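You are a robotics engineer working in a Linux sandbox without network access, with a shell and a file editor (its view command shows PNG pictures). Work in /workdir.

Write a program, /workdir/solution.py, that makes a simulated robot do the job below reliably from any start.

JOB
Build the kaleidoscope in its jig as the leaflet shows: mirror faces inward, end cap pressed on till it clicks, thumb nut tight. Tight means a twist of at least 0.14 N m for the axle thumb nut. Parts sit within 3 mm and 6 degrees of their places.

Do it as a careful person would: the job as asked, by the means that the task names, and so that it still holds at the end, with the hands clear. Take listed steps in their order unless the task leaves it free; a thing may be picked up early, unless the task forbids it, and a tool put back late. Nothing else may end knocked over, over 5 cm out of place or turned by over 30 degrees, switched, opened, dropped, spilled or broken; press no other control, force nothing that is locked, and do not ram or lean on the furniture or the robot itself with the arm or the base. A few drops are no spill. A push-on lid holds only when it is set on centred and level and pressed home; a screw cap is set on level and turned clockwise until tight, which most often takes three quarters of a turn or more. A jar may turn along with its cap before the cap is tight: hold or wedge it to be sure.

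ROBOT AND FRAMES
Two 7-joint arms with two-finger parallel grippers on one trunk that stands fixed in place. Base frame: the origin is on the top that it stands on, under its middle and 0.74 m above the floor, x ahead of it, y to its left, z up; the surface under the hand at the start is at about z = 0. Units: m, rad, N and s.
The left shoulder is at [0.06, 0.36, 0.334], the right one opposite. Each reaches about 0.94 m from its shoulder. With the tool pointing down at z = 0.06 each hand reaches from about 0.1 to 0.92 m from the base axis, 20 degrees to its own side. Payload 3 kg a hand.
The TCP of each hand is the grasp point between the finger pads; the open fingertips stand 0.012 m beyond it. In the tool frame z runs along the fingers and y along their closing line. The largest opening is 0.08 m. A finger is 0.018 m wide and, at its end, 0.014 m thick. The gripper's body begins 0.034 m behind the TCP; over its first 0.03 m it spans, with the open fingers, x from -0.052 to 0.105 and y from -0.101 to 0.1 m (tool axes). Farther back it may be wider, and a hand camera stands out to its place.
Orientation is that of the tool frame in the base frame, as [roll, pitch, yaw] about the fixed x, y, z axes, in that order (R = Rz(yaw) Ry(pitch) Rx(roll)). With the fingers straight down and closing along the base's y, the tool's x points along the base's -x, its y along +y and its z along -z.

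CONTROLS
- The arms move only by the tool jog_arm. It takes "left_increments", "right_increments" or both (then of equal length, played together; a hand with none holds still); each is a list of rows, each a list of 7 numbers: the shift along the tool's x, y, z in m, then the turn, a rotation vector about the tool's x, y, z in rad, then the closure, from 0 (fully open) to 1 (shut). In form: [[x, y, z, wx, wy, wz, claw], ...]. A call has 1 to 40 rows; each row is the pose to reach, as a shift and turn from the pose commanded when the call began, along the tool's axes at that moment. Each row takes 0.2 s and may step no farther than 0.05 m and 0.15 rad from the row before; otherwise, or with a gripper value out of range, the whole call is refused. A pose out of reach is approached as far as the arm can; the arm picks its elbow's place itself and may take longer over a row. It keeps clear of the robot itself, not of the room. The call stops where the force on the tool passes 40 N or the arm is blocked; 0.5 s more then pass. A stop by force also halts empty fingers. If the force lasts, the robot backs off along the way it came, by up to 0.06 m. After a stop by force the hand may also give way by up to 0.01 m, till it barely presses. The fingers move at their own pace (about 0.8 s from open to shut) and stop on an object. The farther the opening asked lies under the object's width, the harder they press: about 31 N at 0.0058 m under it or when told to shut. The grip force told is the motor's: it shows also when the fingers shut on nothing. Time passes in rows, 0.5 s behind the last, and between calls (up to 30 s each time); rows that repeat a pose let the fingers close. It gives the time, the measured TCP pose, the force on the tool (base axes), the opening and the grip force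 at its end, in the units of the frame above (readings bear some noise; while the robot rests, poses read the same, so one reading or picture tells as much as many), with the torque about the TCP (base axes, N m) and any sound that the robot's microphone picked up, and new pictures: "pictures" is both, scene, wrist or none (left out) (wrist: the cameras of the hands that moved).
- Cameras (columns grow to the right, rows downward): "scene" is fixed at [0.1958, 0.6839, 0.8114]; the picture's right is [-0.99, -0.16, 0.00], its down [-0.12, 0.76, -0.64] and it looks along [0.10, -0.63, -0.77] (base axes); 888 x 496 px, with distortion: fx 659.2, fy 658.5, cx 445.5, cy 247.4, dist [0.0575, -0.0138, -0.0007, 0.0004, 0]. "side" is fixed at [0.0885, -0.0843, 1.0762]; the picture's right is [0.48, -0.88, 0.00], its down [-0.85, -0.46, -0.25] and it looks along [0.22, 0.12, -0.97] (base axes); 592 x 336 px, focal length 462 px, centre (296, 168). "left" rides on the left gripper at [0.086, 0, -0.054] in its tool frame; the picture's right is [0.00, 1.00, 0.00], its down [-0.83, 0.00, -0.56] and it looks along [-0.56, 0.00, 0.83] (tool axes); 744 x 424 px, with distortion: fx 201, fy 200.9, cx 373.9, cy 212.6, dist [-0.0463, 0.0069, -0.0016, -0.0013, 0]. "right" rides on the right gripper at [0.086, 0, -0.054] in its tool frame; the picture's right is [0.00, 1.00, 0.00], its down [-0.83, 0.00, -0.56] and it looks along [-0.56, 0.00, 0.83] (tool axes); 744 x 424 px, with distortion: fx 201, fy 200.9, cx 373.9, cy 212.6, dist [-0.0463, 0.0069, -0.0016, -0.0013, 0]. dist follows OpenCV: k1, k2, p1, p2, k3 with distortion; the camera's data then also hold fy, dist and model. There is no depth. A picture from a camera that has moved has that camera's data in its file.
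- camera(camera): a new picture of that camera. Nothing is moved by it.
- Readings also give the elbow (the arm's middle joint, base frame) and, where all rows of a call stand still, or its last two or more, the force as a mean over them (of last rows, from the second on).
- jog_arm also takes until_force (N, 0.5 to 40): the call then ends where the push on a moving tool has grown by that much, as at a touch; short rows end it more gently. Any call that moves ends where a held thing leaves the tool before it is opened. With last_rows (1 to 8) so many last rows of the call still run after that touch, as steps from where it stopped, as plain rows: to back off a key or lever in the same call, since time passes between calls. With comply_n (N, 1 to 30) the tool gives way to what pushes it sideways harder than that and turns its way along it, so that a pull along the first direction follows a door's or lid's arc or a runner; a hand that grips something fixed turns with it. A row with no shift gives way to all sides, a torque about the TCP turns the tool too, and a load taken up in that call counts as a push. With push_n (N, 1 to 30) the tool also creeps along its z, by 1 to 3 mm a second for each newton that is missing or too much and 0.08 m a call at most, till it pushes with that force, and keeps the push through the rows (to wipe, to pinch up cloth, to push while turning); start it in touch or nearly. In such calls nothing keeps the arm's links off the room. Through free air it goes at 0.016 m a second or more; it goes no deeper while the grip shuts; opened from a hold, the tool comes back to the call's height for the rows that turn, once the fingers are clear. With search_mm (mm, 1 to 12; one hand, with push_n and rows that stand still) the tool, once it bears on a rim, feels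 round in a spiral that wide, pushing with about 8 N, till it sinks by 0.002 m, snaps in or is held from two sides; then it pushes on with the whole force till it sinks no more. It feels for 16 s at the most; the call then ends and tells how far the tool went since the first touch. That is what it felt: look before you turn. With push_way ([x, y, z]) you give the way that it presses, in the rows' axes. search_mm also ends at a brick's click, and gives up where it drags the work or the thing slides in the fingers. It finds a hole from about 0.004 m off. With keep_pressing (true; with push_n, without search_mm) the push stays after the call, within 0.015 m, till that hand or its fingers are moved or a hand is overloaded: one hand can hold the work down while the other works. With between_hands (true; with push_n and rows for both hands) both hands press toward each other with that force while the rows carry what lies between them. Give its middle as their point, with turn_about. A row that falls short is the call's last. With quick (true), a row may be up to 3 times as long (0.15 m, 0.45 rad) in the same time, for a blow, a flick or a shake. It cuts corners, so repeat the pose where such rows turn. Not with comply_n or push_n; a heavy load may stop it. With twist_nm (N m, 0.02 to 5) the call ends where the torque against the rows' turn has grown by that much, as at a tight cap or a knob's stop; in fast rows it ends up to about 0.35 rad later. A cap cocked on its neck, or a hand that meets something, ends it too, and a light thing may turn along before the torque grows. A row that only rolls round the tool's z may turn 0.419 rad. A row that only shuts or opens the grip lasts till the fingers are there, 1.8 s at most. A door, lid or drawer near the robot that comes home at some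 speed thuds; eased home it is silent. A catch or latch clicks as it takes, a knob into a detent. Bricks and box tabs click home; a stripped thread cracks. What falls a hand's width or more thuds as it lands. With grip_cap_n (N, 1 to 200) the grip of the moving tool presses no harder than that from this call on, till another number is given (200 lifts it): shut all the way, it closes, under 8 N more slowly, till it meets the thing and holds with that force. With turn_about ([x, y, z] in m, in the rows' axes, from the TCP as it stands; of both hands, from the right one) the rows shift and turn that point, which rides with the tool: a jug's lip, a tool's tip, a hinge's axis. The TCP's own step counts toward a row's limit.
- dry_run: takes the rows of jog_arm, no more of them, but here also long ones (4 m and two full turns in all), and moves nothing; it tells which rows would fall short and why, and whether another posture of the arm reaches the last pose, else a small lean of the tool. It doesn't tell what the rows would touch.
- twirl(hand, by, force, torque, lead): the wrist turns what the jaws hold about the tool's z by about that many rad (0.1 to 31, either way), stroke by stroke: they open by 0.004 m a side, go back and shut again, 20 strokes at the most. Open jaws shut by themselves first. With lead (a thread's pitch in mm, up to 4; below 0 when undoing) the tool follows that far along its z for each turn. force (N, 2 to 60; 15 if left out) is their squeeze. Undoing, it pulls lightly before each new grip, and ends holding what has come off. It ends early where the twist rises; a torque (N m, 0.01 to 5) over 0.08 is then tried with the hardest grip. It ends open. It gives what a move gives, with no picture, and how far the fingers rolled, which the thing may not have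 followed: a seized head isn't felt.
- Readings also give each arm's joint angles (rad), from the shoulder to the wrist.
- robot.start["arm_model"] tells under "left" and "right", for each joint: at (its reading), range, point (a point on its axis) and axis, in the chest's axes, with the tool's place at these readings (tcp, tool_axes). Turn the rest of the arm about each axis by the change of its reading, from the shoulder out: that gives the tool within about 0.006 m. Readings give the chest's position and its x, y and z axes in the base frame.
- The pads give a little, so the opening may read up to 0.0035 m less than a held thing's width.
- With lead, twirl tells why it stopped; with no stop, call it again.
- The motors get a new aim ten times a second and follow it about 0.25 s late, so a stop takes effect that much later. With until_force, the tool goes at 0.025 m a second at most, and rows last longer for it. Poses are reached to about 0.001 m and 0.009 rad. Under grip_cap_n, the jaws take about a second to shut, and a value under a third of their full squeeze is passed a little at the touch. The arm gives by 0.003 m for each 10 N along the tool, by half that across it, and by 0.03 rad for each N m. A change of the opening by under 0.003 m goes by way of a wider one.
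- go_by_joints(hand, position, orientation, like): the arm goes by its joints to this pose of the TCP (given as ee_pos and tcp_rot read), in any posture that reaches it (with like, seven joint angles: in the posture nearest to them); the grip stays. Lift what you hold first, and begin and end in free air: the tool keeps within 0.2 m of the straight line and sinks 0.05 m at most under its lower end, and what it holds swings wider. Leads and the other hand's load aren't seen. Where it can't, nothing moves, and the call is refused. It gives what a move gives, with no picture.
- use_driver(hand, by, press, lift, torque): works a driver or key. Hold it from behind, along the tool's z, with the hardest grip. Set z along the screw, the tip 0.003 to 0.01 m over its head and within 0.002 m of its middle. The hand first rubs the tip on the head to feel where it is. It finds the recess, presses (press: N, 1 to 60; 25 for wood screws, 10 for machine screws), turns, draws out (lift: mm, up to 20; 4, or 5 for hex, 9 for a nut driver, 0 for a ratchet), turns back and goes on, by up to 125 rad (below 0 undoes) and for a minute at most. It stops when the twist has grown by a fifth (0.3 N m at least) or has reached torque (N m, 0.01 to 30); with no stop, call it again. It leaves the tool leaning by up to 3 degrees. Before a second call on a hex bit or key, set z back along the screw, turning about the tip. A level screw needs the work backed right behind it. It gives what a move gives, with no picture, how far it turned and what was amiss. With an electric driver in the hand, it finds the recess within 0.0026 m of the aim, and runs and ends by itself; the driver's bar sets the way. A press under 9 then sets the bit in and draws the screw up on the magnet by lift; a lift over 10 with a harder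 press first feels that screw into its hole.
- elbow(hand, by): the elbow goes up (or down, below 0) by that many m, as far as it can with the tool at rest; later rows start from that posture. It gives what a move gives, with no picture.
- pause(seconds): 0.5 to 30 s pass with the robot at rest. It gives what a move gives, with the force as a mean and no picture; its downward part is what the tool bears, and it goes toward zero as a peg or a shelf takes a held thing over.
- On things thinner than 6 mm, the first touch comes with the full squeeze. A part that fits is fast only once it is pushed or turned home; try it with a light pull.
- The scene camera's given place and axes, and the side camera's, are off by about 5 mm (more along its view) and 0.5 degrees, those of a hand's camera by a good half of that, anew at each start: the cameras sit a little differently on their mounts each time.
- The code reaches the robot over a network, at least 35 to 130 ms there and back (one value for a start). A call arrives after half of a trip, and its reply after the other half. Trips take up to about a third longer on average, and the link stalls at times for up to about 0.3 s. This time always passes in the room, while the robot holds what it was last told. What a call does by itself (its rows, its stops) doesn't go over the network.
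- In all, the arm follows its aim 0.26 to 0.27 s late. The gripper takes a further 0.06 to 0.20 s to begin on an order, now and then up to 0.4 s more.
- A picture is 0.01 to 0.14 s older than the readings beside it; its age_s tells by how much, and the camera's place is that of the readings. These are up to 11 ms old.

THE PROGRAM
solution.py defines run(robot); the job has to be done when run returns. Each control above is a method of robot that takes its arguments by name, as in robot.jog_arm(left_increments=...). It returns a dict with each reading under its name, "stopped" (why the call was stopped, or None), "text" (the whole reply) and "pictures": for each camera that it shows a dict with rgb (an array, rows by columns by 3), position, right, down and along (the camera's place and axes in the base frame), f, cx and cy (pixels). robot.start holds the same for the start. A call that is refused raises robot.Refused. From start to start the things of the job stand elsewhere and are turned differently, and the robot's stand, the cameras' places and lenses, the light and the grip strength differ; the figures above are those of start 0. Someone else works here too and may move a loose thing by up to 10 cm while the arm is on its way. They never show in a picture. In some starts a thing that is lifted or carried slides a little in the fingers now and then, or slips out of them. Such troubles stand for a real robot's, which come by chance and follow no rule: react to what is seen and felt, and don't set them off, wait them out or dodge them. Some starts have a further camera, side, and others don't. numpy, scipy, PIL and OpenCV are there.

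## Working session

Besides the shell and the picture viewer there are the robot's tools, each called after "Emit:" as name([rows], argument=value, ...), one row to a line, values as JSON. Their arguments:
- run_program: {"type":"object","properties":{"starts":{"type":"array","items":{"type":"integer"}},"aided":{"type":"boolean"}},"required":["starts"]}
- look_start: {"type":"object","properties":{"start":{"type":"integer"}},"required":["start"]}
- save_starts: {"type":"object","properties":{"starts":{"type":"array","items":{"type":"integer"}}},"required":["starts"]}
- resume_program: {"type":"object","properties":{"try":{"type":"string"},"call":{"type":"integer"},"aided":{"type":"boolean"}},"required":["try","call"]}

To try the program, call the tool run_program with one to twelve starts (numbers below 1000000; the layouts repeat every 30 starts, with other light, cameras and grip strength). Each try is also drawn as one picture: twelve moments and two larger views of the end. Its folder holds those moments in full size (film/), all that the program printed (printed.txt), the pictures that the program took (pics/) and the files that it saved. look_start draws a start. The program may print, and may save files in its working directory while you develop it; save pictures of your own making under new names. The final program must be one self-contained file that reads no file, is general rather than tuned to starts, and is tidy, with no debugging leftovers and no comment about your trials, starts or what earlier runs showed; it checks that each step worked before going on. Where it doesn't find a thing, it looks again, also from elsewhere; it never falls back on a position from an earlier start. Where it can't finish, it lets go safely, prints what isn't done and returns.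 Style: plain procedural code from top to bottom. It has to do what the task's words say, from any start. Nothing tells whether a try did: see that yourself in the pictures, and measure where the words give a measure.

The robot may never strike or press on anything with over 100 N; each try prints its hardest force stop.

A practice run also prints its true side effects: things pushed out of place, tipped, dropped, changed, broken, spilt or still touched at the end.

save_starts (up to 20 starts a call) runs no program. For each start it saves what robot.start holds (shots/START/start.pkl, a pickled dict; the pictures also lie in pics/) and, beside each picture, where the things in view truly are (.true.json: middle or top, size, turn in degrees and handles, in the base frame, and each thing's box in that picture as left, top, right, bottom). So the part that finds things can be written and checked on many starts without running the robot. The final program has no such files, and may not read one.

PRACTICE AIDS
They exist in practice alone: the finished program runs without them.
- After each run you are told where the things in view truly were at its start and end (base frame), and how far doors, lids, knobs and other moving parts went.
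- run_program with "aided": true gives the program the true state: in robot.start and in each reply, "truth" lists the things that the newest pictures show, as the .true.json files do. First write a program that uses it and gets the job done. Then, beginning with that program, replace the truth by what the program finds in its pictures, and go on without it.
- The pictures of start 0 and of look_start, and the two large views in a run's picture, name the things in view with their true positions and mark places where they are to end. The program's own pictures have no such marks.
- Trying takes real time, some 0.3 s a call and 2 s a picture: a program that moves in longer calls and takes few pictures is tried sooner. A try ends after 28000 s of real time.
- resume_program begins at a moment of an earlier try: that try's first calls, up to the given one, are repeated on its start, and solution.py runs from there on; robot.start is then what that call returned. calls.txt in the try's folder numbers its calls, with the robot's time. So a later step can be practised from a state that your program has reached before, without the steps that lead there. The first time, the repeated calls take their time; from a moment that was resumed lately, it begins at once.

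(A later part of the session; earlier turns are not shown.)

```bash
cd /workdir && cat src/d_move.py src/e_see.py
```

```text
# ---------------------------------------------------------------- moving

class Setback(Exception):
    """A step did not work out; it may be tried again."""


class NoWay(Setback):
    """The arm at work cannot do what was planned."""


def reading(name):
    return S.reply[f'{S.arm.hand}_{name}']


def note(reply, goal=None):
    """Takes the readings from a reply; goal is the pose that was asked for."""
    S.reply = reply
    S.tool = pose(reading('ee_pos'), Rotation.from_euler('xyz', reading('tcp_rot')).as_matrix())
    S.aim = S.tool if goal is None or reply['stopped'] else goal
    S.q, S.width = np.array(reading('joint angles')), reading('grip_width')
    if S.held:
        S.held.frame = S.tool @ S.grip
        if S.width < 0.006:
            S.held = S.held_name = None
            raise Setback('the part has slipped out of the fingers')
    return reply


def play(rows, goal, **options):
    return note(S.robot.jog_arm(**{f'{S.arm.hand}_increments': [[*row, S.closure] for row in rows]}, **options), goal)


def by_joints(goal, like):
    reply = note(S.robot.go_by_joints(hand=S.arm.hand, position=goal[:3, 3].tolist(), like=like.tolist(),
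                                      orientation=Rotation.from_matrix(goal[:3, :3]).as_euler('xyz').tolist()), goal)
    if reply['stopped']:
        raise Setback('the arm was stopped on its way: ' + reply['stopped'])


def jog(goal, step=0.03, force=8):
    """A straight move of the tool that ends early at a touch of that force. Tells whether it touched."""
    if trace(S.q[None], goal)[1][0] < min(0, arm_gap(S.q[None])[0] - 0.004):
        raise NoWay('the arm has no room for a straight move')
    move = inverse(S.aim) @ goal
    move = np.r_[move[:3, 3], rotvec(move[:3, :3])]
    count = int(min(38, max(np.linalg.norm(move[:3]) / step, np.linalg.norm(move[3:]) / 0.12) + 1))
    stopped = play([(move * min(k / count, 1)).tolist() for k in range(1, count + 2)], goal, until_force=force)['stopped']
    if stopped and 'as much as was asked' not in stopped:
        raise Setback('the hand was stopped: ' + stopped)
    if not stopped and np.linalg.norm((goal - S.tool)[:3, 3]) > 0.008:
        S.aim = S.tool
        raise NoWay('the arm fell short in a straight move')
    return bool(stopped)


def settle(goal):
    """A short move through free air that ends more exactly than rows do."""
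    try:
        by_joints(goal, follow(S.q[None], goal, 6)[0][0])
    except S.robot.Refused:
        jog(goal)


def stand(rows, **options):
    """Rows that ask for no motion, for the fingers or for pressing."""
    play([[0] * 6] * rows, None if options else S.aim, **options)


def set_opening(opening):
    S.closure = float(1 - min(opening, 0.08) / 0.08)
    stand(5)


def travel(postures_to_pass):
    """Takes the arm through postures, in shorter strides where long ones are refused. Tells whether it arrived."""
    for last in postures_to_pass:
        first, done, stride = S.q, 0.0, 1.2
        length = np.abs(last - first).max() + 1e-6
        while done < 0.999:
            share = done + (1 - done) / np.ceil((1 - done) * length / stride)
            q = first + share * (last - first)
            try:
                by_joints(chain(q[None])[0][0], q)
                done = share
            except S.robot.Refused:
                stride = (share - done) * length / 2.9
                if stride < 0.05:
                    S.arm.refused.append(q)
                    return False
    return True


def go_to_best(workplaces, entries, costs, limit=np.inf):
    """Goes to the entry of the best workplace that the arm can serve at a cost under the limit. Returns its index."""
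    costs = np.array(costs, float)
    for _ in range(3):
        for cost, index, q in options_for(workplaces, entries, costs, limit)[:5]:
            way = route(q)
            if not way:
                costs[index] += 1
            elif travel(way):
                return index
            else:
                break
    raise NoWay('the arm cannot get there')


def rise(least=0.04):
    """Lifts the hand straight up until it, and what it holds, is well clear of everything."""
    lifts = np.arange(least, 0.15, 0.01)
    gaps = hand_gap(np.array([shifted(S.aim, lift * UP) for lift in lifts]), max(S.width, 0.01))
    if jog(shifted(S.aim, lifts[np.argmax(gaps > 0.005)] * UP), step=0.01, force=12):
        raise Setback('the hand caught on something as it rose')


def park():
    for _ in range(3):
        way = route(PARKED[S.arm.hand])
        if way and travel(way):
            return
        rise()
    raise Setback('the arm cannot be parked')


def use_hand(hand):
    """Changes over to that hand, if the other one is at work."""
    if hand != S.arm.hand:
        park()
        switch_arm(hand)
        note(S.reply)
        S.closure = float(np.clip(1 - S.width / 0.08, 0, 1))


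# ---------------------------------------------------------------- seeing: models are fitted to the edges in pictures

STEP = 0.25
CAMERA = np.array([0.086, 0.0, -0.054])


def view_of(picture):
    axes = np.array([picture['right'], picture['down'], picture['along']]).T
    return SimpleNamespace(image=picture['rgb'].astype(np.float32), camera=pose(apply(S.tool, CAMERA), spin(rotvec(axes))),
                           focus=np.array([picture['f'], picture.get('fy', picture['f'])]),
                           centre=np.array([picture['cx'], picture['cy']]), dist=picture.get('dist', np.zeros(5)),
                           tool=S.tool, opening=S.width)


def shoot():
    note(S.robot.pause(seconds=0.5), S.aim)
    return view_of(S.robot.camera(camera=S.arm.hand)['pictures'][S.arm.hand])


def eye_of(view):
    return (view.camera @ S.arm.mount)[:3, 3]


def project(view, points):
    local = apply(inverse(view.camera @ S.arm.mount), points)
    x, y = np.clip(local[:, :2] / np.maximum(local[:, 2:], 1e-3), -2.5, 2.5).T
    k1, k2, p1, p2, k3 = view.dist
    r = x * x + y * y
    radial = 1 + r * (k1 + r * (k2 + r * k3))
    return view.centre + view.focus * np.c_[x * radial + 2 * p1 * x * y + p2 * (r + 2 * x * x),
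                                            y * radial + 2 * p2 * x * y + p1 * (r + 2 * y * y)]


def sample(image, pixels):
    pixels = pixels.astype(np.float32)
    return cv2.remap(image, pixels[..., 0], pixels[..., 1], cv2.INTER_CUBIC, borderMode=cv2.BORDER_REPLICATE)


def in_sight(view, points, own=None):
    """Which points lie in the picture with nothing known in front of them. own is the thing that they belong to."""
    eye, pixels = eye_of(view), project(view, points)
    seen = ((pixels > 4) & (pixels < np.array(view.image.shape[1::-1]) - 5)).all(1)
    blockers = [(view.tool, np.c_[np.r_[np.eye(3), -np.eye(3)], np.r_[high, -low]], 0.0005) for low, high in hand_blocks(view.opening)[:6]]
    for item in {id(item): item for item in (S.board, S.held, own, *S.things.values()) if item}.values():
        blockers += [(item.frame, part.planes, -0.0003 if item is own or item is S.board else 0.0015) for part in item.solids]
    for frame, planes, growth in blockers:
        planes = np.c_[planes[:, :3], -planes[:, 3] - growth] @ inverse(frame)
        here, there = points[seen] @ planes[:, :3].T + planes[:, 3], planes[:, :3] @ eye + planes[:, 3]
        share = here / (here - there + 1e-12)
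        enters, leaves = np.where(here > there, share, 0).max(1, initial=0), np.where(here > there, 1, share).min(1, initial=1)
        seen[seen] = enters >= leaves
    return seen


def rim_of(part, spacing):
    """Points round a solid's outline and its direction there."""
    if part.round:
        middle = part.outline.mean(0)
        radius = np.linalg.norm(part.outline[0] - middle)
        spokes = ring(1, max(12, int(2 * np.pi * (radius + 0.001) / spacing)))
        return middle + radius * spokes, spokes[:, ::-1] * (-1, 1)
    points, ways = [], []
    for corner, side in zip(part.outline, np.roll(part.outline, -1, 0) - part.outline):
        shares = np.linspace(0, 1, int(np.linalg.norm(side) / spacing) + 1)[1:-1]
        points.append(corner + np.outer(shares, side))
        ways.append(np.tile(unit(side), (len(shares), 1)))
    return np.concatenate(points), np.concatenate(ways)


def silhouette(part, eye):
    """Points on a solid's outline as the eye sees it, and the outline's direction there, anticlockwise."""
    sight = eye - (*part.outline.mean(0), part.high)
    spacing = np.linalg.norm(sight) / 100
    rim, way = rim_of(part, spacing)
    facing = ((eye[:2] - rim) * way[:, ::-1] * (1, -1)).sum(1) > 0
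    points, ways = [], []
    for z, lid_faces, sign in ((part.high, eye[2] > part.high, 1), (part.low, eye[2] < part.low, -1)):
        points.append(np.c_[rim, np.full(len(rim), z)][facing != lid_faces])
        ways.append(np.c_[way, np.zeros(len(rim))][facing != lid_faces] * (sign if lid_faces else -sign))
    facing = part.planes[:-2, :3] @ eye > part.planes[:-2, 3]
    heights = np.linspace(part.low, part.high, int((part.high - part.low) / spacing * np.linalg.norm(unit(sight)[:2])) + 1)[1:-1]
    for corner in np.flatnonzero(facing != np.roll(facing, 1)):
        points.append(np.c_[np.tile(part.outline[corner], (len(heights), 1)), heights])
        ways.append(np.tile(-UP if facing[corner] else UP, (len(heights), 1)))
    return np.concatenate(points), np.concatenate(ways)


def edges_of(item, view):
    """The edge points that a thing shows in a view and their directions, both in the thing's frame, and their tints."""
    parts = [part for part in item.solids if part.tint]
    points, ways = zip(*[silhouette(part, apply(inverse(item.frame), eye_of(view))) for part in parts])
    tints = np.repeat([part.tint for part in parts], [len(some) for some in points], axis=0)
    points, ways = np.concatenate(points), np.concatenate(ways)
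    seen = in_sight(view, apply(item.frame, points), item)
    return points[seen], ways[seen], tints[seen]


def pad_edges(view):
    """The same for the faces that the black finger pads turn to the camera, in the tool frame."""
    side = view.opening / 2 / MM
    outlines = [silhouette(solid(oblong(-8.75, 8.75, y, y + 9.6), -4, 9.1), CAMERA) for y in (side, -side - 9.6)]
    points, ways = map(np.concatenate, zip(*outlines))
    keep = (points[:, 0] > 0.0087) & (np.abs(points[:, 1]) > (side + 3) * MM)
    return points[keep], ways[keep], np.tile(DARK, (keep.sum(), 1))


def contrasts(view, pixels, normals, tints, reach):
    """How sharply the tint falls across each edge, in steps from -reach to reach pixels outward. Brass may glare instead."""
    offsets = np.arange(-reach / STEP - 2, reach / STEP + 3) * STEP
    lines = pixels[:, None] + offsets[:, None] * normals[:, None]
    colours = sum(sample(view.image, lines + shift * normals[:, None, ::-1] * (1, -1)) for shift in (-1, 0, 1)) / 3
    glaring = (tints == BRASS).all(1)[:, None] & (np.roll(colours[..., 0], 3, 1)[:, :-4] > 240)
    colours = colours * S.arm.balance
    falls = colours[:, :-4] - colours[:, 4:]
    light = colours[:, len(offsets) // 2 - 8:len(offsets) // 2 + 9].mean((1, 2))
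    tinted = (falls * tints[:, None]).sum(2)
    # The camera sharpens its pictures, which draws a faint reversed edge on each side of a strong one.
    tinted -= 0.12 * np.maximum(maximum_filter1d(-tinted, 25), 0)
    return np.maximum(tinted, glaring * np.maximum(falls.mean(2), 0)) / (light[:, None] + 25)


def best_change(peaks, slopes, amounts, change, search):
    """The change of the unknowns that brings most edge points onto peaks of contrast, and how well each then lies."""
    reach = (peaks.shape[1] - 1) / 2 * STEP
    random = np.random.default_rng(0)
    for scale in (1, 0.4, 0.15) if search else ():
        table = gaussian_filter1d(maximum_filter1d(peaks, 3 + 2 * int(reach * scale / 4)), 1.5)
        tries = change + search * scale * np.r_[[0 * change], random.normal(size=(700, len(change)))]
        columns = np.clip((slopes @ tries.T + reach) / STEP + 0.5, 0, peaks.shape[1] - 1).astype(int)
        change = tries[np.argmax(np.take_along_axis(table, columns, 1).sum(0) - ((amounts + tries) ** 2).sum(1))]
    for width in (1.0, 0.8, 0.6, 0.6, 0.6):
        misses = np.arange(peaks.shape[1]) * STEP - reach - (slopes @ change)[:, None]
        pulls = peaks * np.exp(-0.5 * (misses / width) ** 2)
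        pull = pulls.sum(1)
        weights, misses = 4 * pull / (pull + 0.3), (pulls * misses).sum(1) / (pull + 1e-9)
        change = change + np.linalg.solve((slopes.T * weights) @ slopes + np.eye(len(change)), slopes.T @ (weights * misses) - amounts - change)
    S.dbg = 0, 0, 0, misses, pull
    return change, np.minimum(pull / 0.5, 1)


def fit(views, items, spreads, mount_spread=(0, 0, 0, 0, 0, 0)):
    """Moves things, and the camera on its mount, until their edges lie on those in the pictures.

    A spread tells how unsure a frame is along and about its own axes, in mm and degrees.
    Returns the share of the edge points that found an edge, and their number.
    """
    firsts = [item.frame for item in items] + [S.arm.mount]
    spread = (np.array([*spreads, mount_spread]) * np.repeat([MM, np.pi / 180], 3)).ravel()
    basis = np.diag(spread)[spread > 0]

    def place(amounts):
        *frames, S.arm.mount = [first @ pose(change[:3], spin(change[3:])) for first, change in zip(firsts, (amounts @ basis).reshape(-1, 6))]
        for item, frame in zip(items, frames):
            item.frame = frame

    def pixels_at(amounts, ahead=0.0):
        place(amounts)
        return [project(view, apply(item.frame, points + ahead * ways)) for view, item, points, ways, _ in edges]

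    amounts, swell = np.zeros(len(basis)), 0.0
    for search in (1.0, 0.25, 0.0):
        edges = [(view, item, *edges_of(item, view)) for view in views for item in items]
        if any(mount_spread):
            edges += [(view, SimpleNamespace(frame=view.tool), *pad_edges(view)) for view in views]
        edges = [edge for edge in edges if len(edge[2])]
        if not edges:
            return 0.0, 0
        pixels = pixels_at(amounts)
        normals = [unit(ahead - here)[:, ::-1] * (-1, 1) for ahead, here in zip(pixels_at(amounts, 1e-4), pixels)]
        slopes = np.array([((np.concatenate(pixels_at(amounts + step)) - np.concatenate(pixels)) * np.concatenate(normals)).sum(1)
                           for step in 0.01 * np.eye(len(basis))]).T / 0.01
        reach = int(min(3 + 2.5 * search * np.median(np.linalg.norm(slopes, axis=1)), 30))
        contrast = np.concatenate([contrasts(edge[0], here, normal, edge[4], reach) for edge, here, normal in zip(edges, pixels, normals)])
        peaks = np.where(contrast >= maximum_filter1d(contrast, 5), contrast ** 2 / (contrast ** 2 + 0.06 ** 2), 0)
        # Blur makes a whole outline look a little larger or smaller, which is one more unknown.
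        change, found = best_change(peaks, np.c_[slopes, np.full(len(slopes), 0.15)], np.r_[amounts, 0], np.r_[0 * amounts, swell], search)
        amounts, swell = amounts + change[:-1], change[-1]
        place(amounts)
    return found.mean(), len(found)
```

```bash
cd /workdir && cat src/f_find.py src/g_look.py
```

```text
# ---------------------------------------------------------------- finding things

CELL = 0.0025


def from_above(view, xs, ys, lift):
    """A grid of points a little over the table or the board, and the colour that the view shows at each."""
    points = np.stack(np.broadcast_arrays(xs[:, None], ys, 0.0), -1)
    points[..., 2] = floor_at(points, 0) + lift
    pixels = project(view, points.reshape(-1, 3)).reshape(len(xs), len(ys), 2)
    return points, sample(view.image, pixels) * S.arm.balance


def find_board(view):
    """Lays the board's outline over the wood that a view shows. Tells whether it fits."""
    xs, ys = np.arange(0.05, 0.65, 0.005), np.arange(-0.7, 0.7, 0.005)
    points, colours = from_above(view, xs, ys, 0)
    red, green, blue = np.moveaxis(colours, -1, 0) + 1
    wooden = (red > 0.97 * green) & (red < 1.4 * green) & (red > 1.15 * blue)
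    votes = in_sight(view, points.reshape(-1, 3)).reshape(wooden.shape) * np.where(wooden, 1.0, -1.0)
    size = (2 * BOARD_HALF / 0.005).astype(int)
    inner, outer = [cv2.boxFilter(votes, -1, (int(size[1] + more), int(size[0] + more)), normalize=False, borderType=cv2.BORDER_CONSTANT)
                    for more in (0, 16)]
    row, column = np.unravel_index(np.argmax(2 * inner - outer), votes.shape)
    S.board.frame = pose((xs[row], ys[column], 0))
    share, count = fit([view], [S.board], [(8, 8, 0, 0, 0, 1)], (3, 3, 3, 0.2, 0.2, 0.2))
    return share > 0.6 and count > 150


def colours_at(view, points, own=None):
    """The balanced colours at those of the points that are in sight."""
    return (sample(view.image, project(view, points)[None])[0] * S.arm.balance)[in_sight(view, points, own)]


def balance_colours(views):
    points = apply(S.board.frame, [(x, y, BOARD_TOP + 0.001) for x in np.arange(-0.14, 0.15, 0.02) for y in np.arange(-0.34, 0.35, 0.02)])
    wood = np.median(np.concatenate([colours_at(view, points) for view in views]), axis=0)
    S.arm.balance = S.arm.balance * WOOD / wood * wood.mean()


def blobs(name, view):
    """Places in a view that have about a part's colour and size, each with its score."""
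    part, middle = PARTS[name], S.board.frame[:3, 3]
    points, colours = from_above(view, middle[0] + np.arange(-0.3, 0.3, CELL), middle[1] + np.arange(-0.53, 0.5, CELL), 0.007)
    vivid = np.ptp(colours, axis=-1) * (-0.5 if part.tint is DARK else 0.7)
    tint = ((colours @ part.tint + vivid) / (colours.mean(-1) + 25)).astype(np.float32)
    inside, nearby = [cv2.GaussianBlur(tint, (0, 0), share * part.radius / CELL) for share in (0.45, 0.3)]
    steps = np.round(ring(1.5 * part.radius + 0.005, 12) / CELL).astype(int)
    score = inside - np.sort([np.roll(nearby, step, (0, 1)) for step in steps], axis=0)[-4]
    peaks = (score > 0.08) & (score >= cv2.dilate(score, np.ones((7, 7))))
    points, score = points[peaks], (score + inside)[peaks]
    eye = eye_of(view)
    ways = unit(points - eye)
    off_robot = (np.linalg.norm(np.cross(ways[:, None], S.body[:, :3] - eye), axis=-1) > 0.85 * S.body[:, 3]).all(1)
    keep = off_robot & (room_gap(points) > 0) & (ways[:, 2] < -0.4) & in_sight(view, points)
    return list(zip(score[keep], points[keep]))


def resting_poses(name, place):
    """The ways that a part may lie round a place: flat, tilted over the board's edge, or on its side."""
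    part = PARTS[name]
    local = apply(inverse(S.board.frame), place)[:2]
    beyond = np.abs(local) - BOARD_HALF
    floors = [floor for floor, possible in ((BOARD_TOP, beyond.max() < 0.008), (0, beyond.max() > part.radius - 0.012)) if possible]
    turns, turning = ([rot('z', yaw) for yaw in (0, 40, 80)], 3) if name == 'cap' else ([np.eye(3)], 0)
    poses = [thing(name, pose((*place[:2], floor), turn), (1, 1, 0, 0, 0, turning)) for floor, turn in product(floors, turns)]
    if part.radius < 0.02:
        poses += [thing(name, pose((*place[:2], floor + part.radius), rot('z', yaw) @ rot('y', 90)) @ pose((0, 0, -part.height / 2)),
                        (0, 1, 1, 3, 0, 0)) for floor, yaw in product(floors, range(0, 360 if name == 'nut' else 180, 45))]
    elif -0.02 < beyond.max() < part.radius:
        tilt = spin(0.28 * np.cross(UP, S.board.frame[:3, beyond.argmax()] * np.sign(local[beyond.argmax()])))
        poses += [thing(name, pose((*place[:2], BOARD_TOP - 0.002), tilt @ turn), (1, 1, 0.7, 1.5, 1.5, turning)) for turn in turns]
    return poses


def middle_of(item):
    return apply(item.frame, np.mean([skin_of(item).min(0), skin_of(item).max(0)], axis=0) * UP)


def match(item, views, size):
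    """Fits a lying thing that may be so many mm off. Gives how well it fits, from 0 to 1; lying flat counts for more."""
    share, count = fit(views, [item], [size * item.doubt])
    return share * count / (count + 2) - 0.05 * (tilt_of(item.frame) > 2)


def overlaps(item):
    """Whether a thing would stand right in another loose part."""
    return any(np.linalg.norm(middle_of(item) - middle_of(other)) < 0.8 * max(PARTS[name].radius, PARTS[item.kind].radius)
               for name, other in S.things.items() if name in PARTS)


def best_pose(name, place, views, size):
    found = [(match(item, views, size) - 0.25 * overlaps(item), item) for item in resting_poses(name, place)]
    return max(found, key=lambda found: found[0])


def turn_to_marker(wheel, views, nearly=False):
    """Turns a wheel's frame so that its one yellow or blue pane lies at 120 degrees; if it nearly does, by the spokes alone."""
    spots = np.concatenate([np.c_[ring(radius, 120), np.full(120, 0.004)] for radius in (0.02, 0.025, 0.03)])
    turns = np.exp(1j * np.arctan2(spots[:, 1], spots[:, 0]))
    marker = spokes = 0
    for view in views:
        points = apply(wheel.frame, spots)
        red, green, blue = (sample(view.image, project(view, points)[None])[0] * S.arm.balance).T + 5
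        weight = in_sight(view, points, wheel) / np.linalg.norm(eye_of(view) - wheel.frame[:3, 3]) ** 2
        odd = (green - blue > 0.65 * (red - blue)) & (blue < 0.6 * red) if wheel.kind == 'red wheel' else blue > 1.35 * np.maximum(red, green)
        pale = np.minimum.reduce([red, green, blue]) / np.maximum.reduce([red, green, blue])
        marker, spokes = marker + (weight * odd) @ turns, spokes - (weight * (pale - pale.mean())) @ turns ** 6
    angle = np.radians(120) if nearly else np.angle(marker)
    angle += np.angle(spokes * np.exp(-6j * angle)) / 6
    wheel.frame = wheel.frame @ pose(turn=rot('z', np.degrees(angle) - 120))


def find(name, views):
    """Looks for a loose part all over the views. Tells whether it was found."""
    S.things.pop(name, None)
    tried, best = [], (0, None)
    for _, place in sorted([blob for view in views for blob in blobs(name, view)], key=lambda blob: -blob[0]):
        if len(tried) < 10 and best[0] < 0.85 and all(np.linalg.norm(place - other) > PARTS[name].radius for other in tried):
            tried.append(place)
            best = max(best, best_pose(name, place, views, 4), key=lambda found: found[0])
    S.dbg2 = best[0], len(tried)
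    if best[0] < 0.68:
        return False
    S.things[name] = best[1]
    if 'wheel' in name:
        turn_to_marker(best[1], views)
    return True


# ---------------------------------------------------------------- looking round

# Places for the right camera in the board's frame, each with the hand's yaws to choose from and its lean. The left one mirrors them.
LOOKOUTS = (((0, -0.22, 0.34), (60, 90, 30, 0), 34), ((0.003, 0.003, 0.31), (90, 60, 120), 34),
            ((0.06, -0.16, 0.36), (180, 160, 140), 20), ((0.02, 0.15, 0.37), (200, 180, 160), 30), ((0.086, 0, 0.32), (180, 160), 0),
            ((-0.12, -0.1, 0.3), (30, 0, 60), 34), ((0.1, -0.3, 0.3), (0, 30, 60), 34), ((-0.08, 0.2, 0.33), (60, 30, 90), 34),
            ((0.13, 0.1, 0.33), (120, 90, 60), 34), ((-0.08, -0.32, 0.28), (0, -30, 30), 45))
MIRRORS = ['mirror 1', 'mirror 2', 'mirror 3']


def look_from(eye, yaws, lean):
    """A list with the view from a place, empty if the arm cannot get there."""
    turns = [rot('z', S.arm.sense * yaw) @ rot('y', lean) @ DOWN for yaw in yaws]
    tools = np.array([pose(eye - turn @ CAMERA, turn) for turn in turns])
    try:
        go_to_best(tools, tools, np.where(hand_gap(tools, S.width) > 0.012, 0.3 * np.arange(len(tools)), np.inf), 2.0)
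    except NoWay:
        return []
    return [shoot()]


def look_from_lookout(eye, yaws, lean):
    return look_from(apply(S.board.frame, np.multiply(eye, (1, S.arm.sense, 1))), yaws, lean)


def in_holder(index):
    return S.board.frame @ pose((*np.multiply(HOLDERS[index], MM), 0.1382))


def lay_out_board():
    """Puts the jig, the barrel and the mirrors where the board holds them."""
    S.things.update(jig=thing('jig', S.board.frame), barrel=thing('barrel', S.board.frame))
    S.things.update({name: thing('mirror', in_holder(index), (1, 1, 0.1, 0.3, 0.5, 0.7)) for index, name in enumerate(MIRRORS)})


def tour(slack):
    """Sets the camera's colours and mount right by the board and the barrel, which may be off by slack. Returns the views."""
    views = [view for lookout in LOOKOUTS[:5] for view in look_from_lookout(*lookout)]
    if len(views) < 3:
        raise Setback('the camera cannot be brought round the board')
    balance_colours(views)
    fit(views, [S.board], [np.multiply(slack, (4, 4, 0, 0, 0, 0.5))], (3, 3, 3, 0.4, 0.4, 0.4))
    if slack:
        lay_out_board()
    fixtures = [S.board, S.things['jig'], S.things['barrel']]
    if fit(views, fixtures, [np.multiply(slack, (1, 1, 0, 0, 0, 0.2))] * 3, (1, 1, 1, 0.1, 0.1, 0.1))[0] < 0.7:
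        raise Setback('the board and the barrel do not look as they should')
    S.arm.calibrated = True
    return views


def survey(_):
    """Finds the board and the parts with the right hand's camera."""
    use_hand('right')
    for eye in ((0.35, -0.05, 0.47), (0.33, -0.17, 0.52), (0.33, 0.08, 0.52)):
        views = look_from(np.array(eye), (0, 30), 34)
        if views and find_board(views[0]):
            break
    else:
        raise Setback('the board is not to be seen')
    lay_out_board()
    views += tour(1)
    for name in PARTS:
        find(name, views)


def take_over(hand):
    """Goes on with that hand, whose camera is first set right if it has not been used yet."""
    use_hand(hand)
    if not S.arm.calibrated:
        review(tour(0))


def locate(name, lookouts=LOOKOUTS):
    """Looks for a loose part from one place after another. Tells whether it was found."""
    views = []
    for lookout in lookouts:
        views = views[-2:] + look_from_lookout(*lookout)
        review(views, name)
        if name in S.things:
            return True
    return False


def review(views, wanted=None):
    """Checks the loose parts against fresh views, and looks in them for those that are not where they were.

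    Only the wanted part is given up for lost where it is neither seen in its place nor found elsewhere.
    """
    for name in PARTS:
        if name in S.seated or name == S.held_name:
            continue
        item = S.things.get(name)
        if item:
            frame = item.frame
            share, count = fit(views, [item], [1.5 * item.doubt])
            item.frame = frame
            if share > 0.55 or count < 12:
                continue
        if not find(name, views) and item and name != wanted:
            S.things[name] = item


def look_closely(name, first):
    """Makes sure of a lying thing's place from just above it."""
    view, item = shoot(), S.things[name]
    before = middle_of(item)
    quality = match(item, [view], 2)
    if name in MIRRORS:
        red, green, blue = np.median(colours_at(view, apply(item.frame, MIRROR_FACE), item), axis=0)
        if quality < 0.5 or green < 1.1 * max(red, blue):
            raise Setback('no dark mirror back is to be seen in the holder')
        return
    if first:
        del S.things[name]
        other_quality, other = best_pose(name, middle_of(item), [view], 2)
        S.things[name] = other if other_quality > max(quality + 0.04, 0.6) else item
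        if 'wheel' in name:
            turn_to_marker(S.things[name], [view])
    if first or quality < 0.55:
        review([view], name)
    if S.things.get(name) is not item or quality < 0.55 or np.linalg.norm(middle_of(item) - before) > 0.006:
        raise Setback(f'the {name} does not lie as it did')


def look_at_load():
    """Measures how the held thing sits in the fingers: about as before, or else slid. Tells whether it was seen."""
    view, item = shoot(), S.held
    before, tool_axes, found = item.frame, np.abs(S.grip[:3, :3]), []
    angular = np.array([1, 1, item.kind in ('cap', 'mirror')])
    near = np.r_[1, 1, 0.4 * angular[2], (0.4, 1.5, 0.7) @ tool_axes * angular * angular[2]]
    far = np.r_[(3, 1, 3) @ tool_axes, (2, 5, 4) @ tool_axes * angular]
    for spread, handicap in ((near, 0), (0.6 * far, 0.04), (1.4 * far, 0.05)):
        item.frame = before
        found.append((fit([view], [item], [spread])[0] - handicap, item.frame))
        if found[-1][0] > 0.96:
            break
    share, item.frame = max(found, key=lambda found: found[0])
    if share < 0.5:
        item.frame = before
        return False
    if 'wheel' in item.kind:
        turn_to_marker(item, [view], nearly=True)
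    S.grip = inverse(S.tool) @ item.frame
    return True
```

```bash
cd /workdir && cat src/h_hand.py src/i_job.py; cat dev_tail.py build.sh
```

```text
# ---------------------------------------------------------------- picking up and putting down

WALLS = dict(zip(MIRRORS, (0, -120, -240)))
# The heights of the parts' feet in their seats; the nut's is where its thread begins to bite.
SEAT_HEIGHTS = {'cap': 0.122, 'red wheel': 0.151, 'spacer': 0.165, 'green wheel': 0.175, 'nut': 0.1945}
NUT_HOME = 0.1895
# Yaws of the right hand that the wrist reaches comfortably over the barrel.
EASY_YAWS = (-75, 205)
# A grip of this cost or more only serves to set a part down somewhere better.
DETOUR = 2.0


def seats_of(name):
    """The frames that a part may have in its seat, in the barrel's frame."""
    if name in MIRRORS:
        return np.array([pose(turn=rot('z', WALLS[name])) @ pose((0.0113, 0, 0.137))])
    place = SEAT_HEIGHTS[name] * UP + (name != 'cap') * AXLE
    return np.array([pose(place, rot('z', yaw)) for yaw in range(0, 360, {'cap': 120, 'spacer': 20, 'nut': 20}.get(name, 360))])


def seat_costs(name, grips):
    """How awkward each grip is at each of the part's seats; infinite where it will not do."""
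    costs = []
    for seat in seats_of(name):
        tools = S.things['barrel'].frame @ seat @ grips
        yaws = (S.arm.sense * np.degrees(np.arctan2(-tools[:, 0, 1], tools[:, 1, 1])) + 115) % 360 - 115
        lean = 180 - tilt_of(tools)
        good = (EASY_YAWS[0] < yaws) & (yaws < EASY_YAWS[1]) & (lean < (28 if name == 'cap' else 9)) | (name in MIRRORS)
        if name == 'cap':
            good[good] = hand_gap(tools[good], 0.036, (name, *MIRRORS), load=False) > 0.003 if good.any() else []
        costs.append(np.where(good, (lean / 60 + np.abs(yaws - 70) / 500) * (name in PARTS), np.inf))
    return np.array(costs)


def grip(height, yaw, lean):
    """The tool's pose round an upright part, with the fingertips' lowest corner at that height."""
    sine = np.sin(np.radians(lean))
    return pose(turn=rot('z', yaw)) @ pose((-0.007 * sine, 0, height + 0.009 * abs(sine)), rot('y', lean) @ DOWN) @ pose((0, 0, -0.012))


def grips_for(name):
    """The tool's possible poses in a lying thing's frame, their costs and the opening for them."""
    item = S.things[name]
    if name in MIRRORS:
        leans = (30, 25) if WALLS[name] == 0 else (-20, -15)
        return np.array([pose((0, 0, 0.001), rot('z', 180) @ rot('y', lean) @ DOWN) for lean in leans]), np.array([0, 0.5]), 0.044
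    part, leans = PARTS[name], (0, 10, 20, 30, 38, 45, -10, -20)
    if tilt_of(item.frame) < 45:
        grips = np.array([grip(part.grip_at, yaw, lean) for lean, yaw in product(leans, range(0, 360, 15))])
    else:
        ground = pose(middle_of(item) - part.radius * UP, rot('z', np.degrees(np.arctan2(item.frame[1, 2], item.frame[0, 2]))))
        grips = inverse(item.frame) @ ground @ np.array([grip(part.radius - 0.0055, yaw, lean) for lean, yaw in product(leans, range(0, 360, 90))])
    opening = part.width + 0.012
    works = item.frame @ grips
    gaps = np.minimum.reduce([hand_gap(shifted(works, lift * UP), opening, (name,)) for lift in (0, 0.02, 0.04, 0.06)])
    costs = np.minimum(seat_costs(name, grips).min(0), DETOUR + (180 - tilt_of(grips)) / 30)
    return grips, np.where(gaps > 0.003, costs + 100 * np.maximum(0.0075 - gaps, 0), np.inf), opening


def effort(name):
    """What it costs the arm at work to take a lying thing and bring it to its seat."""
    grips, costs, _ = grips_for(name)
    works = S.things[name].frame @ grips
    options = options_for(works, shifted(works, 0.06 * UP), costs, np.inf)
    if not options:
        return np.inf
    cost, index, _ = options[0]
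    works = S.things['barrel'].frame @ seats_of(name) @ grips[index]
    there = options_for(works, shifted(works, 0.12 * UP), seat_costs(name, grips[index:index + 1])[:, 0], 3.0)
    return cost + (there[0][0] if there else DETOUR)


def best_hand(name):
    """The hand that deals with a lying thing most easily, and what that costs."""
    hand, q = S.arm.hand, S.q
    costs = {hand: effort(name) + S.failures[name, hand]}
    if costs[hand] > 1.5:
        other = OTHER[hand]
        switch_arm(other)
        S.q = PARKED[other]
        costs[other] = effort(name) + S.failures[name, other] + 0.2
        switch_arm(hand)
        S.q = q
    return min(costs.items(), key=lambda pair: pair[1])


def pick(name):
    """Takes a thing up with the best hand and the best grip that it allows."""
    if name not in S.things and not (name in PARTS and locate(name)):
        raise Setback(f'the {name} is not to be found')
    take_over(best_hand(name)[0])
    item = S.things[name]
    grips, costs, opening = grips_for(name)
    set_opening(opening)
    works = item.frame @ grips
    chosen = grips[go_to_best(works, shifted(works, 0.06 * UP), costs)]
    planned = item.frame
    for first, height in ((True, 0.028), (False, 0.0)):
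        look_closely(name, first)
        if np.linalg.norm(rotvec(planned[:3, :3].T @ item.frame[:3, :3])) > 0.2:
            raise Setback(f'the {name} is turned otherwise than it seemed')
        if jog(shifted(item.frame @ chosen, height * UP), step=0.005, force=4):
            raise Setback(f'the fingers touched something on the way to the {name}')
    set_opening(0)
    if not 0.008 < S.width < opening - 0.006:
        set_opening(opening)
        raise Setback(f'the fingers did not close on the {name}')
    S.held, S.held_name, S.grip, item.lay = S.things.pop(name), name, inverse(S.tool) @ item.frame, item.frame[:3, :3]
    S.grip[1, 3] = inverse(chosen)[1, 3]
    if jog(shifted(S.aim, 0.06 * UP), step=0.005, force=10):
        raise Setback(f'the {name} caught on something')


def lower(height, force=3, step=0.003):
    """Lowers the held thing till its frame is at that height or it touches. Tells whether it touched."""
    return jog(shifted(S.aim, (height - (S.aim @ S.grip)[2, 3]) * UP), step, force)


def feel_down(width):
    """Feels round, pressing straight down, until the held part sinks."""
    stand(3, push_n=4, search_mm=width, push_way=(-S.tool[2, :3]).tolist())


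def let_go(frame, opening):
    """Opens the fingers; the thing is then taken to have that frame."""
    S.held.frame = frame
    S.things[S.held_name], S.held, S.held_name = S.held, None, None
    set_opening(opening)


def free_spots(name):
    """The best few places on the board to set a part down at."""
    spots = apply(S.board.frame, [(x, y, BOARD_TOP) for x in np.arange(-0.1, 0.11, 0.02) for y in np.arange(-0.3, 0.31, 0.02)])
    others = np.concatenate([apply(item.frame, skin_of(item)) for item in S.things.values()])
    room = np.linalg.norm(spots[:, None, :2] - others[:, :2], axis=-1).min(1) - PARTS[name].radius
    from_axle, from_base = [np.linalg.norm((spots - place)[:, :2], axis=1) for place in (apply(S.things['barrel'].frame, AXLE), S.arm.point[0])]
    cost = 30 * np.maximum(0.055 - room, 0) + 20 * np.maximum(0.17 - from_axle, 0) + 10 * np.maximum(np.abs(from_base - 0.5) - 0.15, 0)
    cost += np.linalg.norm(apply(inverse(S.board.frame), spots)[:, :2] - (0.04, -0.19), axis=1)
    best = []
    for index in np.argsort(cost):
        if len(best) < 3 and room[index] > 0.012 and all(np.linalg.norm(spots[index] - other) > 0.05 for other in best):
            best.append(spots[index])
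    return best


def put_down():
    """Sets the held part down in the open: upright if the grip allows, else as it lay."""
    item, name = S.held, S.held_name
    look_at_load()
    turns = [(spin(np.radians(tilt) * S.grip[1, :3]), abs(tilt) / 8) for tilt in ((0, 10, -10, 20, -20, 26, -26) if PARTS[name].radius < 0.02 else (0,))]
    frames, costs = [], []
    for (rank, spot), (turn, cost), yaw in product(enumerate(free_spots(name)), turns + [(item.lay, 8)], range(0, 360, 30)):
        frame = pose(turn=rot('z', yaw) @ turn)
        frames.append(shifted(frame, spot - apply(frame, skin_of(item))[:, 2].min() * UP))
        costs.append(cost + rank / 2 + (np.abs((yaw - yaw_of(item.frame) + 180) % 360 - 180) / 900))
    works = np.array(frames) @ inverse(S.grip)
    gaps = hand_gap(works, S.width + 0.014, load=False)
    index = go_to_best(works, shifted(works, 0.05 * UP), np.where(gaps > 0.003, costs, np.inf))
    review([shoot()])
    if hand_gap(shifted(works[index:index + 1], 0.006 * UP), S.width + 0.014)[0] < 0.002:
        raise Setback('something lies where the part was to go')
    lower(frames[index][2, 3] - 0.004, force=2, step=0.004)
    upright = tilt_of(item.frame) < 45
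    item.doubt = np.array((1, 1, 0, 0, 0, 3 * (name == 'cap')) if upright else (0, 1, 1, 3, 0, 0))
    let_go(pose((*middle_of(item)[:2], BOARD_TOP), rot('z', yaw_of(item.frame))) if upright else item.frame, S.width + 0.014)
    rise()


def grip_suits(name):
    return S.held_name == name and np.isfinite(seat_costs(name, inverse(S.grip)[None])).any()


def fetch(name):
    """Ends holding a thing by a grip that suits its seat; one that lies badly is first set down somewhere better."""
    for _ in range(4):
        if not S.held:
            pick(name)
        if grip_suits(name):
            return
        put_down()
    raise Setback(f'no good grip on the {name} was found')


# ---------------------------------------------------------------- the steps of the job

def carry_to_seat(name, lift):
    """Takes the held thing to a place so far above its seat. Returns the seat's frame."""
    seats = S.things['barrel'].frame @ seats_of(name)
    works = seats @ inverse(S.grip)
    return seats[go_to_best(works, shifted(works, lift * UP), seat_costs(name, inverse(S.grip)[None])[:, 0])]


def line_up(seat, lift, tip=(0, 0, 0)):
    """Looks at the held thing and sets it so far over the seat; tip is the point of it that must be the most exact."""
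    if not look_at_load():
        raise Setback('the held part is not seen where it should be')
    if not grip_suits(S.held_name):
        raise Setback('the part has turned in the fingers')
    wanted = shifted(seat, lift * UP)
    goal = wanted @ inverse(S.grip)
    if np.linalg.norm(rotvec(goal[:3, :3].T @ S.tool[:3, :3])) > 0.05 or np.linalg.norm((goal - S.tool)[:2, 3]) > 0.003:
        settle(shifted(goal, max((S.held.frame - wanted)[2, 3], 0) * UP))
    if jog(goal, step=0.005, force=3):
        # It has met the work too soon, so it hangs lower in the fingers than it seemed to.
        S.grip = inverse(S.tool) @ shifted(S.held.frame, max((wanted - S.held.frame)[2, 3] - 0.005, -0.01) * UP)
        raise Setback('the part touched something on the way to its seat')
    for share in (0, 0.7, 0.7):
        miss = (apply(wanted, tip) - apply(S.held.frame, tip)) * (1, 1, 0)
        if np.linalg.norm(miss) < 0.0004:
            break
        goal = shifted(goal, share * miss)
        settle(goal)


def seen_in_seat(name):
    """Whether a picture shows a thing that was just let go in its seat."""
    item, frame = S.things[name], S.things[name].frame
    share, count = fit([shoot()], [item], [(2, 2, 0.3, 0, 0, 3) if name in MIRRORS else (0.5, 0.5, 1.5, 0, 0, 0)])
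    off, item.frame = np.linalg.norm((item.frame - frame)[:3, 3]), frame
    return share > 0.4 and count > 8 and off < 0.003


def leave_seated(name, seat, opening):
    """Lets a part go in its seat and checks that it has stayed there."""
    let_go(seat, opening)
    S.seated.append(name)
    rise(0.045)
    if not seen_in_seat(name) and name in PARTS:
        S.seated.remove(name)
        item = S.things['unseen'] = S.things.pop(name)
        found = locate(name, LOOKOUTS[:4])
        del S.things['unseen']
        if found:
            raise Setback(f'the {name} has not stayed in its seat')
        S.things[name] = item
        S.seated.append(name)


def insert_mirror(name):
    """Slides a mirror down its groove, its dark back against the wall. A miss is felt and tells which way to shift."""
    fetch(name)
    seat = carry_to_seat(name, 0.125)
    outward = 0.0
    for sideways in (0, 0, 0, 0.0012, -0.0012, 0):
        line_up(seat @ pose((outward, sideways, 0)), 0.111, MIRROR_FOOT)
        lower(0.226, force=2.5, step=0.002)
        bottom = apply(S.held.frame, MIRROR_FOOT)[2]
        if bottom > 0.115:
            outward = np.clip(outward + (-0.0009 if bottom > 0.1205 else 0.0009), -0.0018, 0.0018)
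        elif look_at_load() and apply(inverse(seat) @ S.held.frame, MIRROR_FOOT)[0] > -0.0022:
            break
        jog(shifted(S.aim, (0.134 - bottom) * UP), step=0.005)
    else:
        raise Setback('the mirror does not find its groove')
    lower(seat[2, 3] - 0.003, force=5, step=0.004)
    if S.held.frame[2, 3] > seat[2, 3] + 0.02:
        raise Setback('the mirror sticks in its groove')
    jog(shifted(S.aim, 0.0015 * UP))
    leave_seated(name, seat, 0.042)


def press_cap(name):
    """Sets the cap over the mirrors' ends and presses it down till it clicks."""
    fetch(name)
    seat = carry_to_seat(name, 0.09)
    line_up(seat, 0.04)
    line_up(seat, 0.02)
    lower(seat[2, 3] - 0.002, force=3, step=0.002)
    if S.held.frame[2, 3] > seat[2, 3] + 0.009:
        feel_down(3)
    for force in (14, 20, 26):
        lower(seat[2, 3] - 0.008, force=force, step=0.002)
        if S.reply.get('heard') or S.held.frame[2, 3] > seat[2, 3] + 0.009:
            break
    if S.held.frame[2, 3] > seat[2, 3] + 0.002:
        raise Setback('the cap does not go home')
    leave_seated(name, seat, 0.036)


def slide_on_axle(name):
    """Takes a part down the axle till it rests on what is below it. Returns its seat."""
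    fetch(name)
    seat = carry_to_seat(name, AXLE_TIP + 0.025 - SEAT_HEIGHTS[name])
    for _ in range(3):
        line_up(seat, AXLE_TIP + 0.007 - seat[2, 3])
        lower(seat[2, 3] - 0.004, force=2.5)
        early = S.held.frame[2, 3] - AXLE_TIP
        if early > 0.001:
            # It has met the axle's tip too soon, so it hangs lower in the fingers than it seemed to.
            S.grip = inverse(S.tool) @ shifted(S.held.frame, -early * UP)
        elif S.held.frame[2, 3] > seat[2, 3] + 0.003:
            feel_down(4)
            lower(seat[2, 3] - 0.004, force=2.5)
        if S.held.frame[2, 3] < min(seat[2, 3] + 0.008, AXLE_TIP - 0.003):
            return seat
        jog(shifted(S.aim, (AXLE_TIP + 0.012 - S.held.frame[2, 3]) * UP), step=0.005)
    raise Setback(f'the {name} does not go down the axle')


def stack(name):
    leave_seated(name, slide_on_axle(name), PARTS[name].width + 0.012)


def clear_round_barrel(_):
    """Moves parts out into the open that no hand could take once the wheels stand out over them."""
    wheels = {f'{name} to come': thing(name, S.things['barrel'].frame @ seats_of(name)[0]) for name in ('red wheel', 'green wheel')}
    for name in ('spacer', 'green wheel', 'nut'):
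        if S.held:
            put_down()
        if name not in S.things and not locate(name):
            raise Setback(f'the {name} is not to be found')
        things = S.things
        if np.linalg.norm((things[name].frame[:3, 3] - apply(things['barrel'].frame, AXLE))[:2]) < 0.14:
            S.things = {**things, **wheels}
            cost = best_hand(name)[1]
            S.things = things
            if cost > 3:
                pick(name)
                put_down()


def twist_held():
    """Grips the nut hard and turns it on by small steps. Returns the highest twist that it bore, in N m."""
    set_opening(0)
    twists = [0.0]
    while len(twists) < (8 if max(twists) > 0.06 else 4) and max(twists) < 0.22:
        jog(S.aim @ pose(turn=rot('z', 1.5)), force=15)
        twist = reading('moment')[2]
        stand(2)
        twists.append((twist + reading('moment')[2]) / 2)
    set_opening(0.038)
    return max(twists)


def centre_on_nut():
    yaw = np.degrees(np.arctan2(-S.tool[0, 1], S.tool[1, 1]))
    goal = pose(apply(S.things['barrel'].frame, AXLE + (NUT_HOME + 0.016) * UP), rot('z', yaw) @ DOWN)
    if np.linalg.norm((goal - S.tool)[:3, 3]) > 0.004 and jog(goal, step=0.004, force=5):
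        raise Setback('the fingers touched something beside the nut')
    settle(goal)


def screw_nut(name):
    """Sets the nut on the axle and spins it down till it is tight."""
    if name not in S.seated:
        let_go(slide_on_axle(name), 0.038)
        S.seated.append(name)
    else:
        set_opening(0.038)
        works = np.array([S.things[name].frame @ grip(0, yaw, 0) for yaw in range(0, 360, 30)])
        go_to_best(works, shifted(works, 0.05 * UP), np.zeros(len(works)))
    for _ in range(6):
        centre_on_nut()
        reply = note(S.robot.twirl(hand=S.arm.hand, by=16, force=15, torque=0.2, lead=0.8))
        S.closure = float(1 - S.width / 0.08)
        centre_on_nut()
        if twist_held() > (0.15 if reply['stopped'] else 0.19):
            break
    else:
        raise Setback('the nut does not come tight')
    S.things[name].frame = S.things['barrel'].frame @ pose(AXLE + NUT_HOME * UP)
    rise(0.045)
    if not seen_in_seat(name):
        print('The nut is tight, but it is not seen all the way down.')


STEPS = [('survey', survey), *[(name, insert_mirror) for name in MIRRORS], ('cap', press_cap), ('room for the wheels', clear_round_barrel),
         ('red wheel', stack), ('spacer', stack), ('green wheel', stack), ('nut', screw_nut)]


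def get_clear():
    """Lifts the hand out from among the things."""
    stand(3)
    if S.closure == 1 and not S.held:
        set_opening(0.04)
    if hand_gap(S.tool[None], S.width)[0] < 0.012:
        rise(0.02)


def succeeds(name, action, *arguments):
    """Does something that may go wrong. Tells whether it worked."""
    try:
        action(*arguments)
        return True
    except (Setback, S.robot.Refused) as setback:
        print(f'{name}: {setback}')
        S.failures[name, S.arm.hand] += 1.5 if isinstance(setback, NoWay) else 0.2
        return False


def attempt(name, step):
    """Tries a step until it has worked; now and then the part is set down and taken anew. Tells whether it has."""
    for tries in range(1, 10):
        if succeeds(name, step, name) or (name in S.seated and name != 'nut'):
            return True
        succeeds(name, get_clear) or succeeds(name, get_clear)
        if S.held and tries % 2 == 0 and not succeeds(name, put_down):
            succeeds(name, get_clear)
    return False


def begin(robot):
    vars(S).clear()
    vars(S).update(robot=robot, arms={hand: read_arm(robot.start, hand) for hand in PARKED}, board=thing('board', pose((0.38, -0.15, 0))),
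                   things={}, seated=[], failures=Counter(), held=None, held_name=None, closure=0.0)
    switch_arm('left')
    note(robot.start)


def run(robot):
    begin(robot)
    left = [name for name, _ in STEPS]
    for name, step in STEPS:
        if not attempt(name, step):
            break
        left.remove(name)
    for _ in range(3):
        if S.held and not succeeds('setting down', put_down):
            succeeds('setting down', get_clear)
    succeeds('parking', get_clear)
    succeeds('parking', park)
    print('Not done: ' + ', '.join(left) if left else 'The kaleidoscope is built.')


# ================================================================ development hooks
import json, os, pickle, time
np.set_printoptions(precision=2, suppress=True, linewidth=220)
_log = [None]; _n = [0, 0, 0]; _t0 = time.time()
def LOG(*a):
    if _log[0] is None: _log[0] = open('log.txt', 'w')
    print(*a, file=_log[0], flush=True)
def vec(f): return np.r_[f[:3, 3] * 1000, np.degrees(rotvec(f[:3, :3]))]
def state():
    st = {k: v for k, v in vars(S).items() if k not in ('robot', 'dbg', 'dbg2')}
    st['reply'] = {k: v for k, v in S.reply.items() if k not in ('pictures', 'text', 'arm_model')}
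    return st
class Proxy:
    def __init__(self, robot): self.r = robot; self.start = robot.start; self.Refused = robot.Refused
    def __getattr__(self, name):
        def call(**k):
            h = S.arm.hand
            try: r = getattr(self.r, name)(**k)
            except self.Refused as e:
                LOG('  - REFUSED', name, h, np.array(k.get('position', 0)) * 1000, np.array(k.get('like', 0)), 'from', S.q, str(e)[:100]); raise
            _n[0] += 1
            if name == 'camera':
                _n[1] += 1; pic = dict(r['pictures'][k['camera']]); pic['state'] = state(); pic['truth'] = r.get('truth')
                pic['rgb'] = cv2.imencode('.png', pic['rgb'])[1]
                pickle.dump(pic, open('p%03d.pkl' % _n[1], 'wb')); LOG('  %d PIC %d' % (_n[0], _n[1]), 'drift', _n[2])
                for t in r.get('truth') or []:
                    w = S.held.kind.split()[0] if S.held else '-'
                    if w in t['name'] and t['centre'][2] > .085: LOG('      truth', t['name'], t['centre'], t['yaw'], t['tilt'], t['foot_top_z'])
            elif name == 'pause' and k['seconds'] == 0.5: _n[2] = (np.array(r[h + '_ee_pos']) - S.tool[:3, 3]) * 1000
            else:
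                opt = {a: b for a, b in k.items() if 'incr' not in a and a not in ('position', 'orientation', 'like', 'hand', 'push_way')}
                extra = {a: b for a, b in r.items() if b and not a.startswith(('left_', 'right_', 'chest', 'right joints', 'left joints', 'stopped in')) and a not in ('text', 'truth', 'pictures', 't', 'stopped')}
                LOG('  %d %s%s t%.0f/%.0f' % (_n[0], name[:3], h[0].upper(), r['t'], time.time() - _t0), (np.array(r[h + '_ee_pos']) * 1000).round(1), np.array(r[h + '_joint angles']), 'w%.1f' % (r[h + '_grip_width'] * 1000),
                    'F', r[h + '_ft_force'], r[h + '_moment'][2], opt or '', extra or '', ('STOP ' + r['stopped'].replace('the force on the tool changed by as much as was asked', 'touch')[:130].split(';')[0]) if r['stopped'] else '')
            return r
        return call
_fit = fit
def fit(views, items, spreads, *a):
    before = items[0].frame; r = _fit(views, items, spreads, *a)
    if not S.__dict__.get('quiet'): LOG('    fit', items[0].kind, '%.2f %d' % r, 'moved', vec(inverse(before) @ items[0].frame), 'at', vec(items[0].frame)[:3], 'mount %s' % vec(S.arm.mount) if a else '')
    return r
def _quiet(f):
    def g(*a, **k):
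        q = S.__dict__.get('quiet'); S.quiet = True
        try: r = f(*a, **k)
        finally: S.quiet = q
        if f.__name__ == 'find': LOG('    find', a[0], r, '%.2f %d' % S.dbg2, (vec(S.things[a[0]].frame)[:3], round(float(tilt_of(S.things[a[0]].frame)))) if r else '')
        if f.__name__ == 'best_pose' and not q: LOG('    best_pose %.2f tilt %.0f' % (r[0], tilt_of(r[1].frame)))
        if f.__name__ == 'effort': LOG('    effort', a[0], S.arm.hand, '%.2f' % r)
        return r
    return g
find, best_pose, review, effort = _quiet(find), _quiet(best_pose), _quiet(review), _quiet(effort)
def _logged(f):
    def g(*a, **k):
        LOG('>', f.__name__, *[x if isinstance(x, str) else round(x, 3) for x in a if isinstance(x, (str, float))]); return f(*a, **k)
    return g
pick, put_down, line_up, locate, get_clear, carry_to_seat, seen_in_seat, park = map(_logged, (pick, put_down, line_up, locate, get_clear, carry_to_seat, seen_in_seat, park))
_print = print
def print(*a, **k):
    if 'file' not in k: LOG('PRINT', *a); a = [str(x)[:70] for x in a]
    _print(*a, **k)
_attempt = attempt
def attempt(name, step):
    LOG('=== STEP', name, 'after call', _n[0]); pickle.dump((state(), _n[0]), open('state_%s.pkl' % name.replace(' ', '_'), 'wb'))
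    return _attempt(name, step)
_run = run
def run(robot):
    global STEPS, begin
    cfg = json.load(open('/workdir/dev.json'))
    if cfg.get('exp'): exec(open('/workdir/' + cfg['exp']).read(), globals())
    names = [n for n, _ in STEPS]
    if cfg.get('state'):
        st, _n[0] = pickle.load(open('/workdir/runs/%s/state_%s.pkl' % (cfg['state'], cfg['step'].replace(' ', '_')), 'rb'))
        for it in [*st['things'].values(), st['board']]: it.solids = SHAPES[it.kind]
        STEPS = STEPS[names.index(cfg['step']):]
        def begin(robot): vars(S).update(st); S.robot = robot
    STEPS = [s for s in STEPS if s[0] not in cfg.get('skip', [])]
    if cfg.get('until'): STEPS = STEPS[:[n for n, _ in STEPS].index(cfg['until']) + 1]
    _run(Proxy(robot))
    LOG('END real', round(time.time() - _t0), 'cpu', round(time.process_time()))
#!/bin/bash
cd /workdir
cat src/[a-z]_*.py > lib.py
if [ "$1" = final ]; then grep -v 'S\.dbg' lib.py > solution.py; else cat lib.py dev_tail.py > solution.py; fi
python -m py_compile solution.py
```

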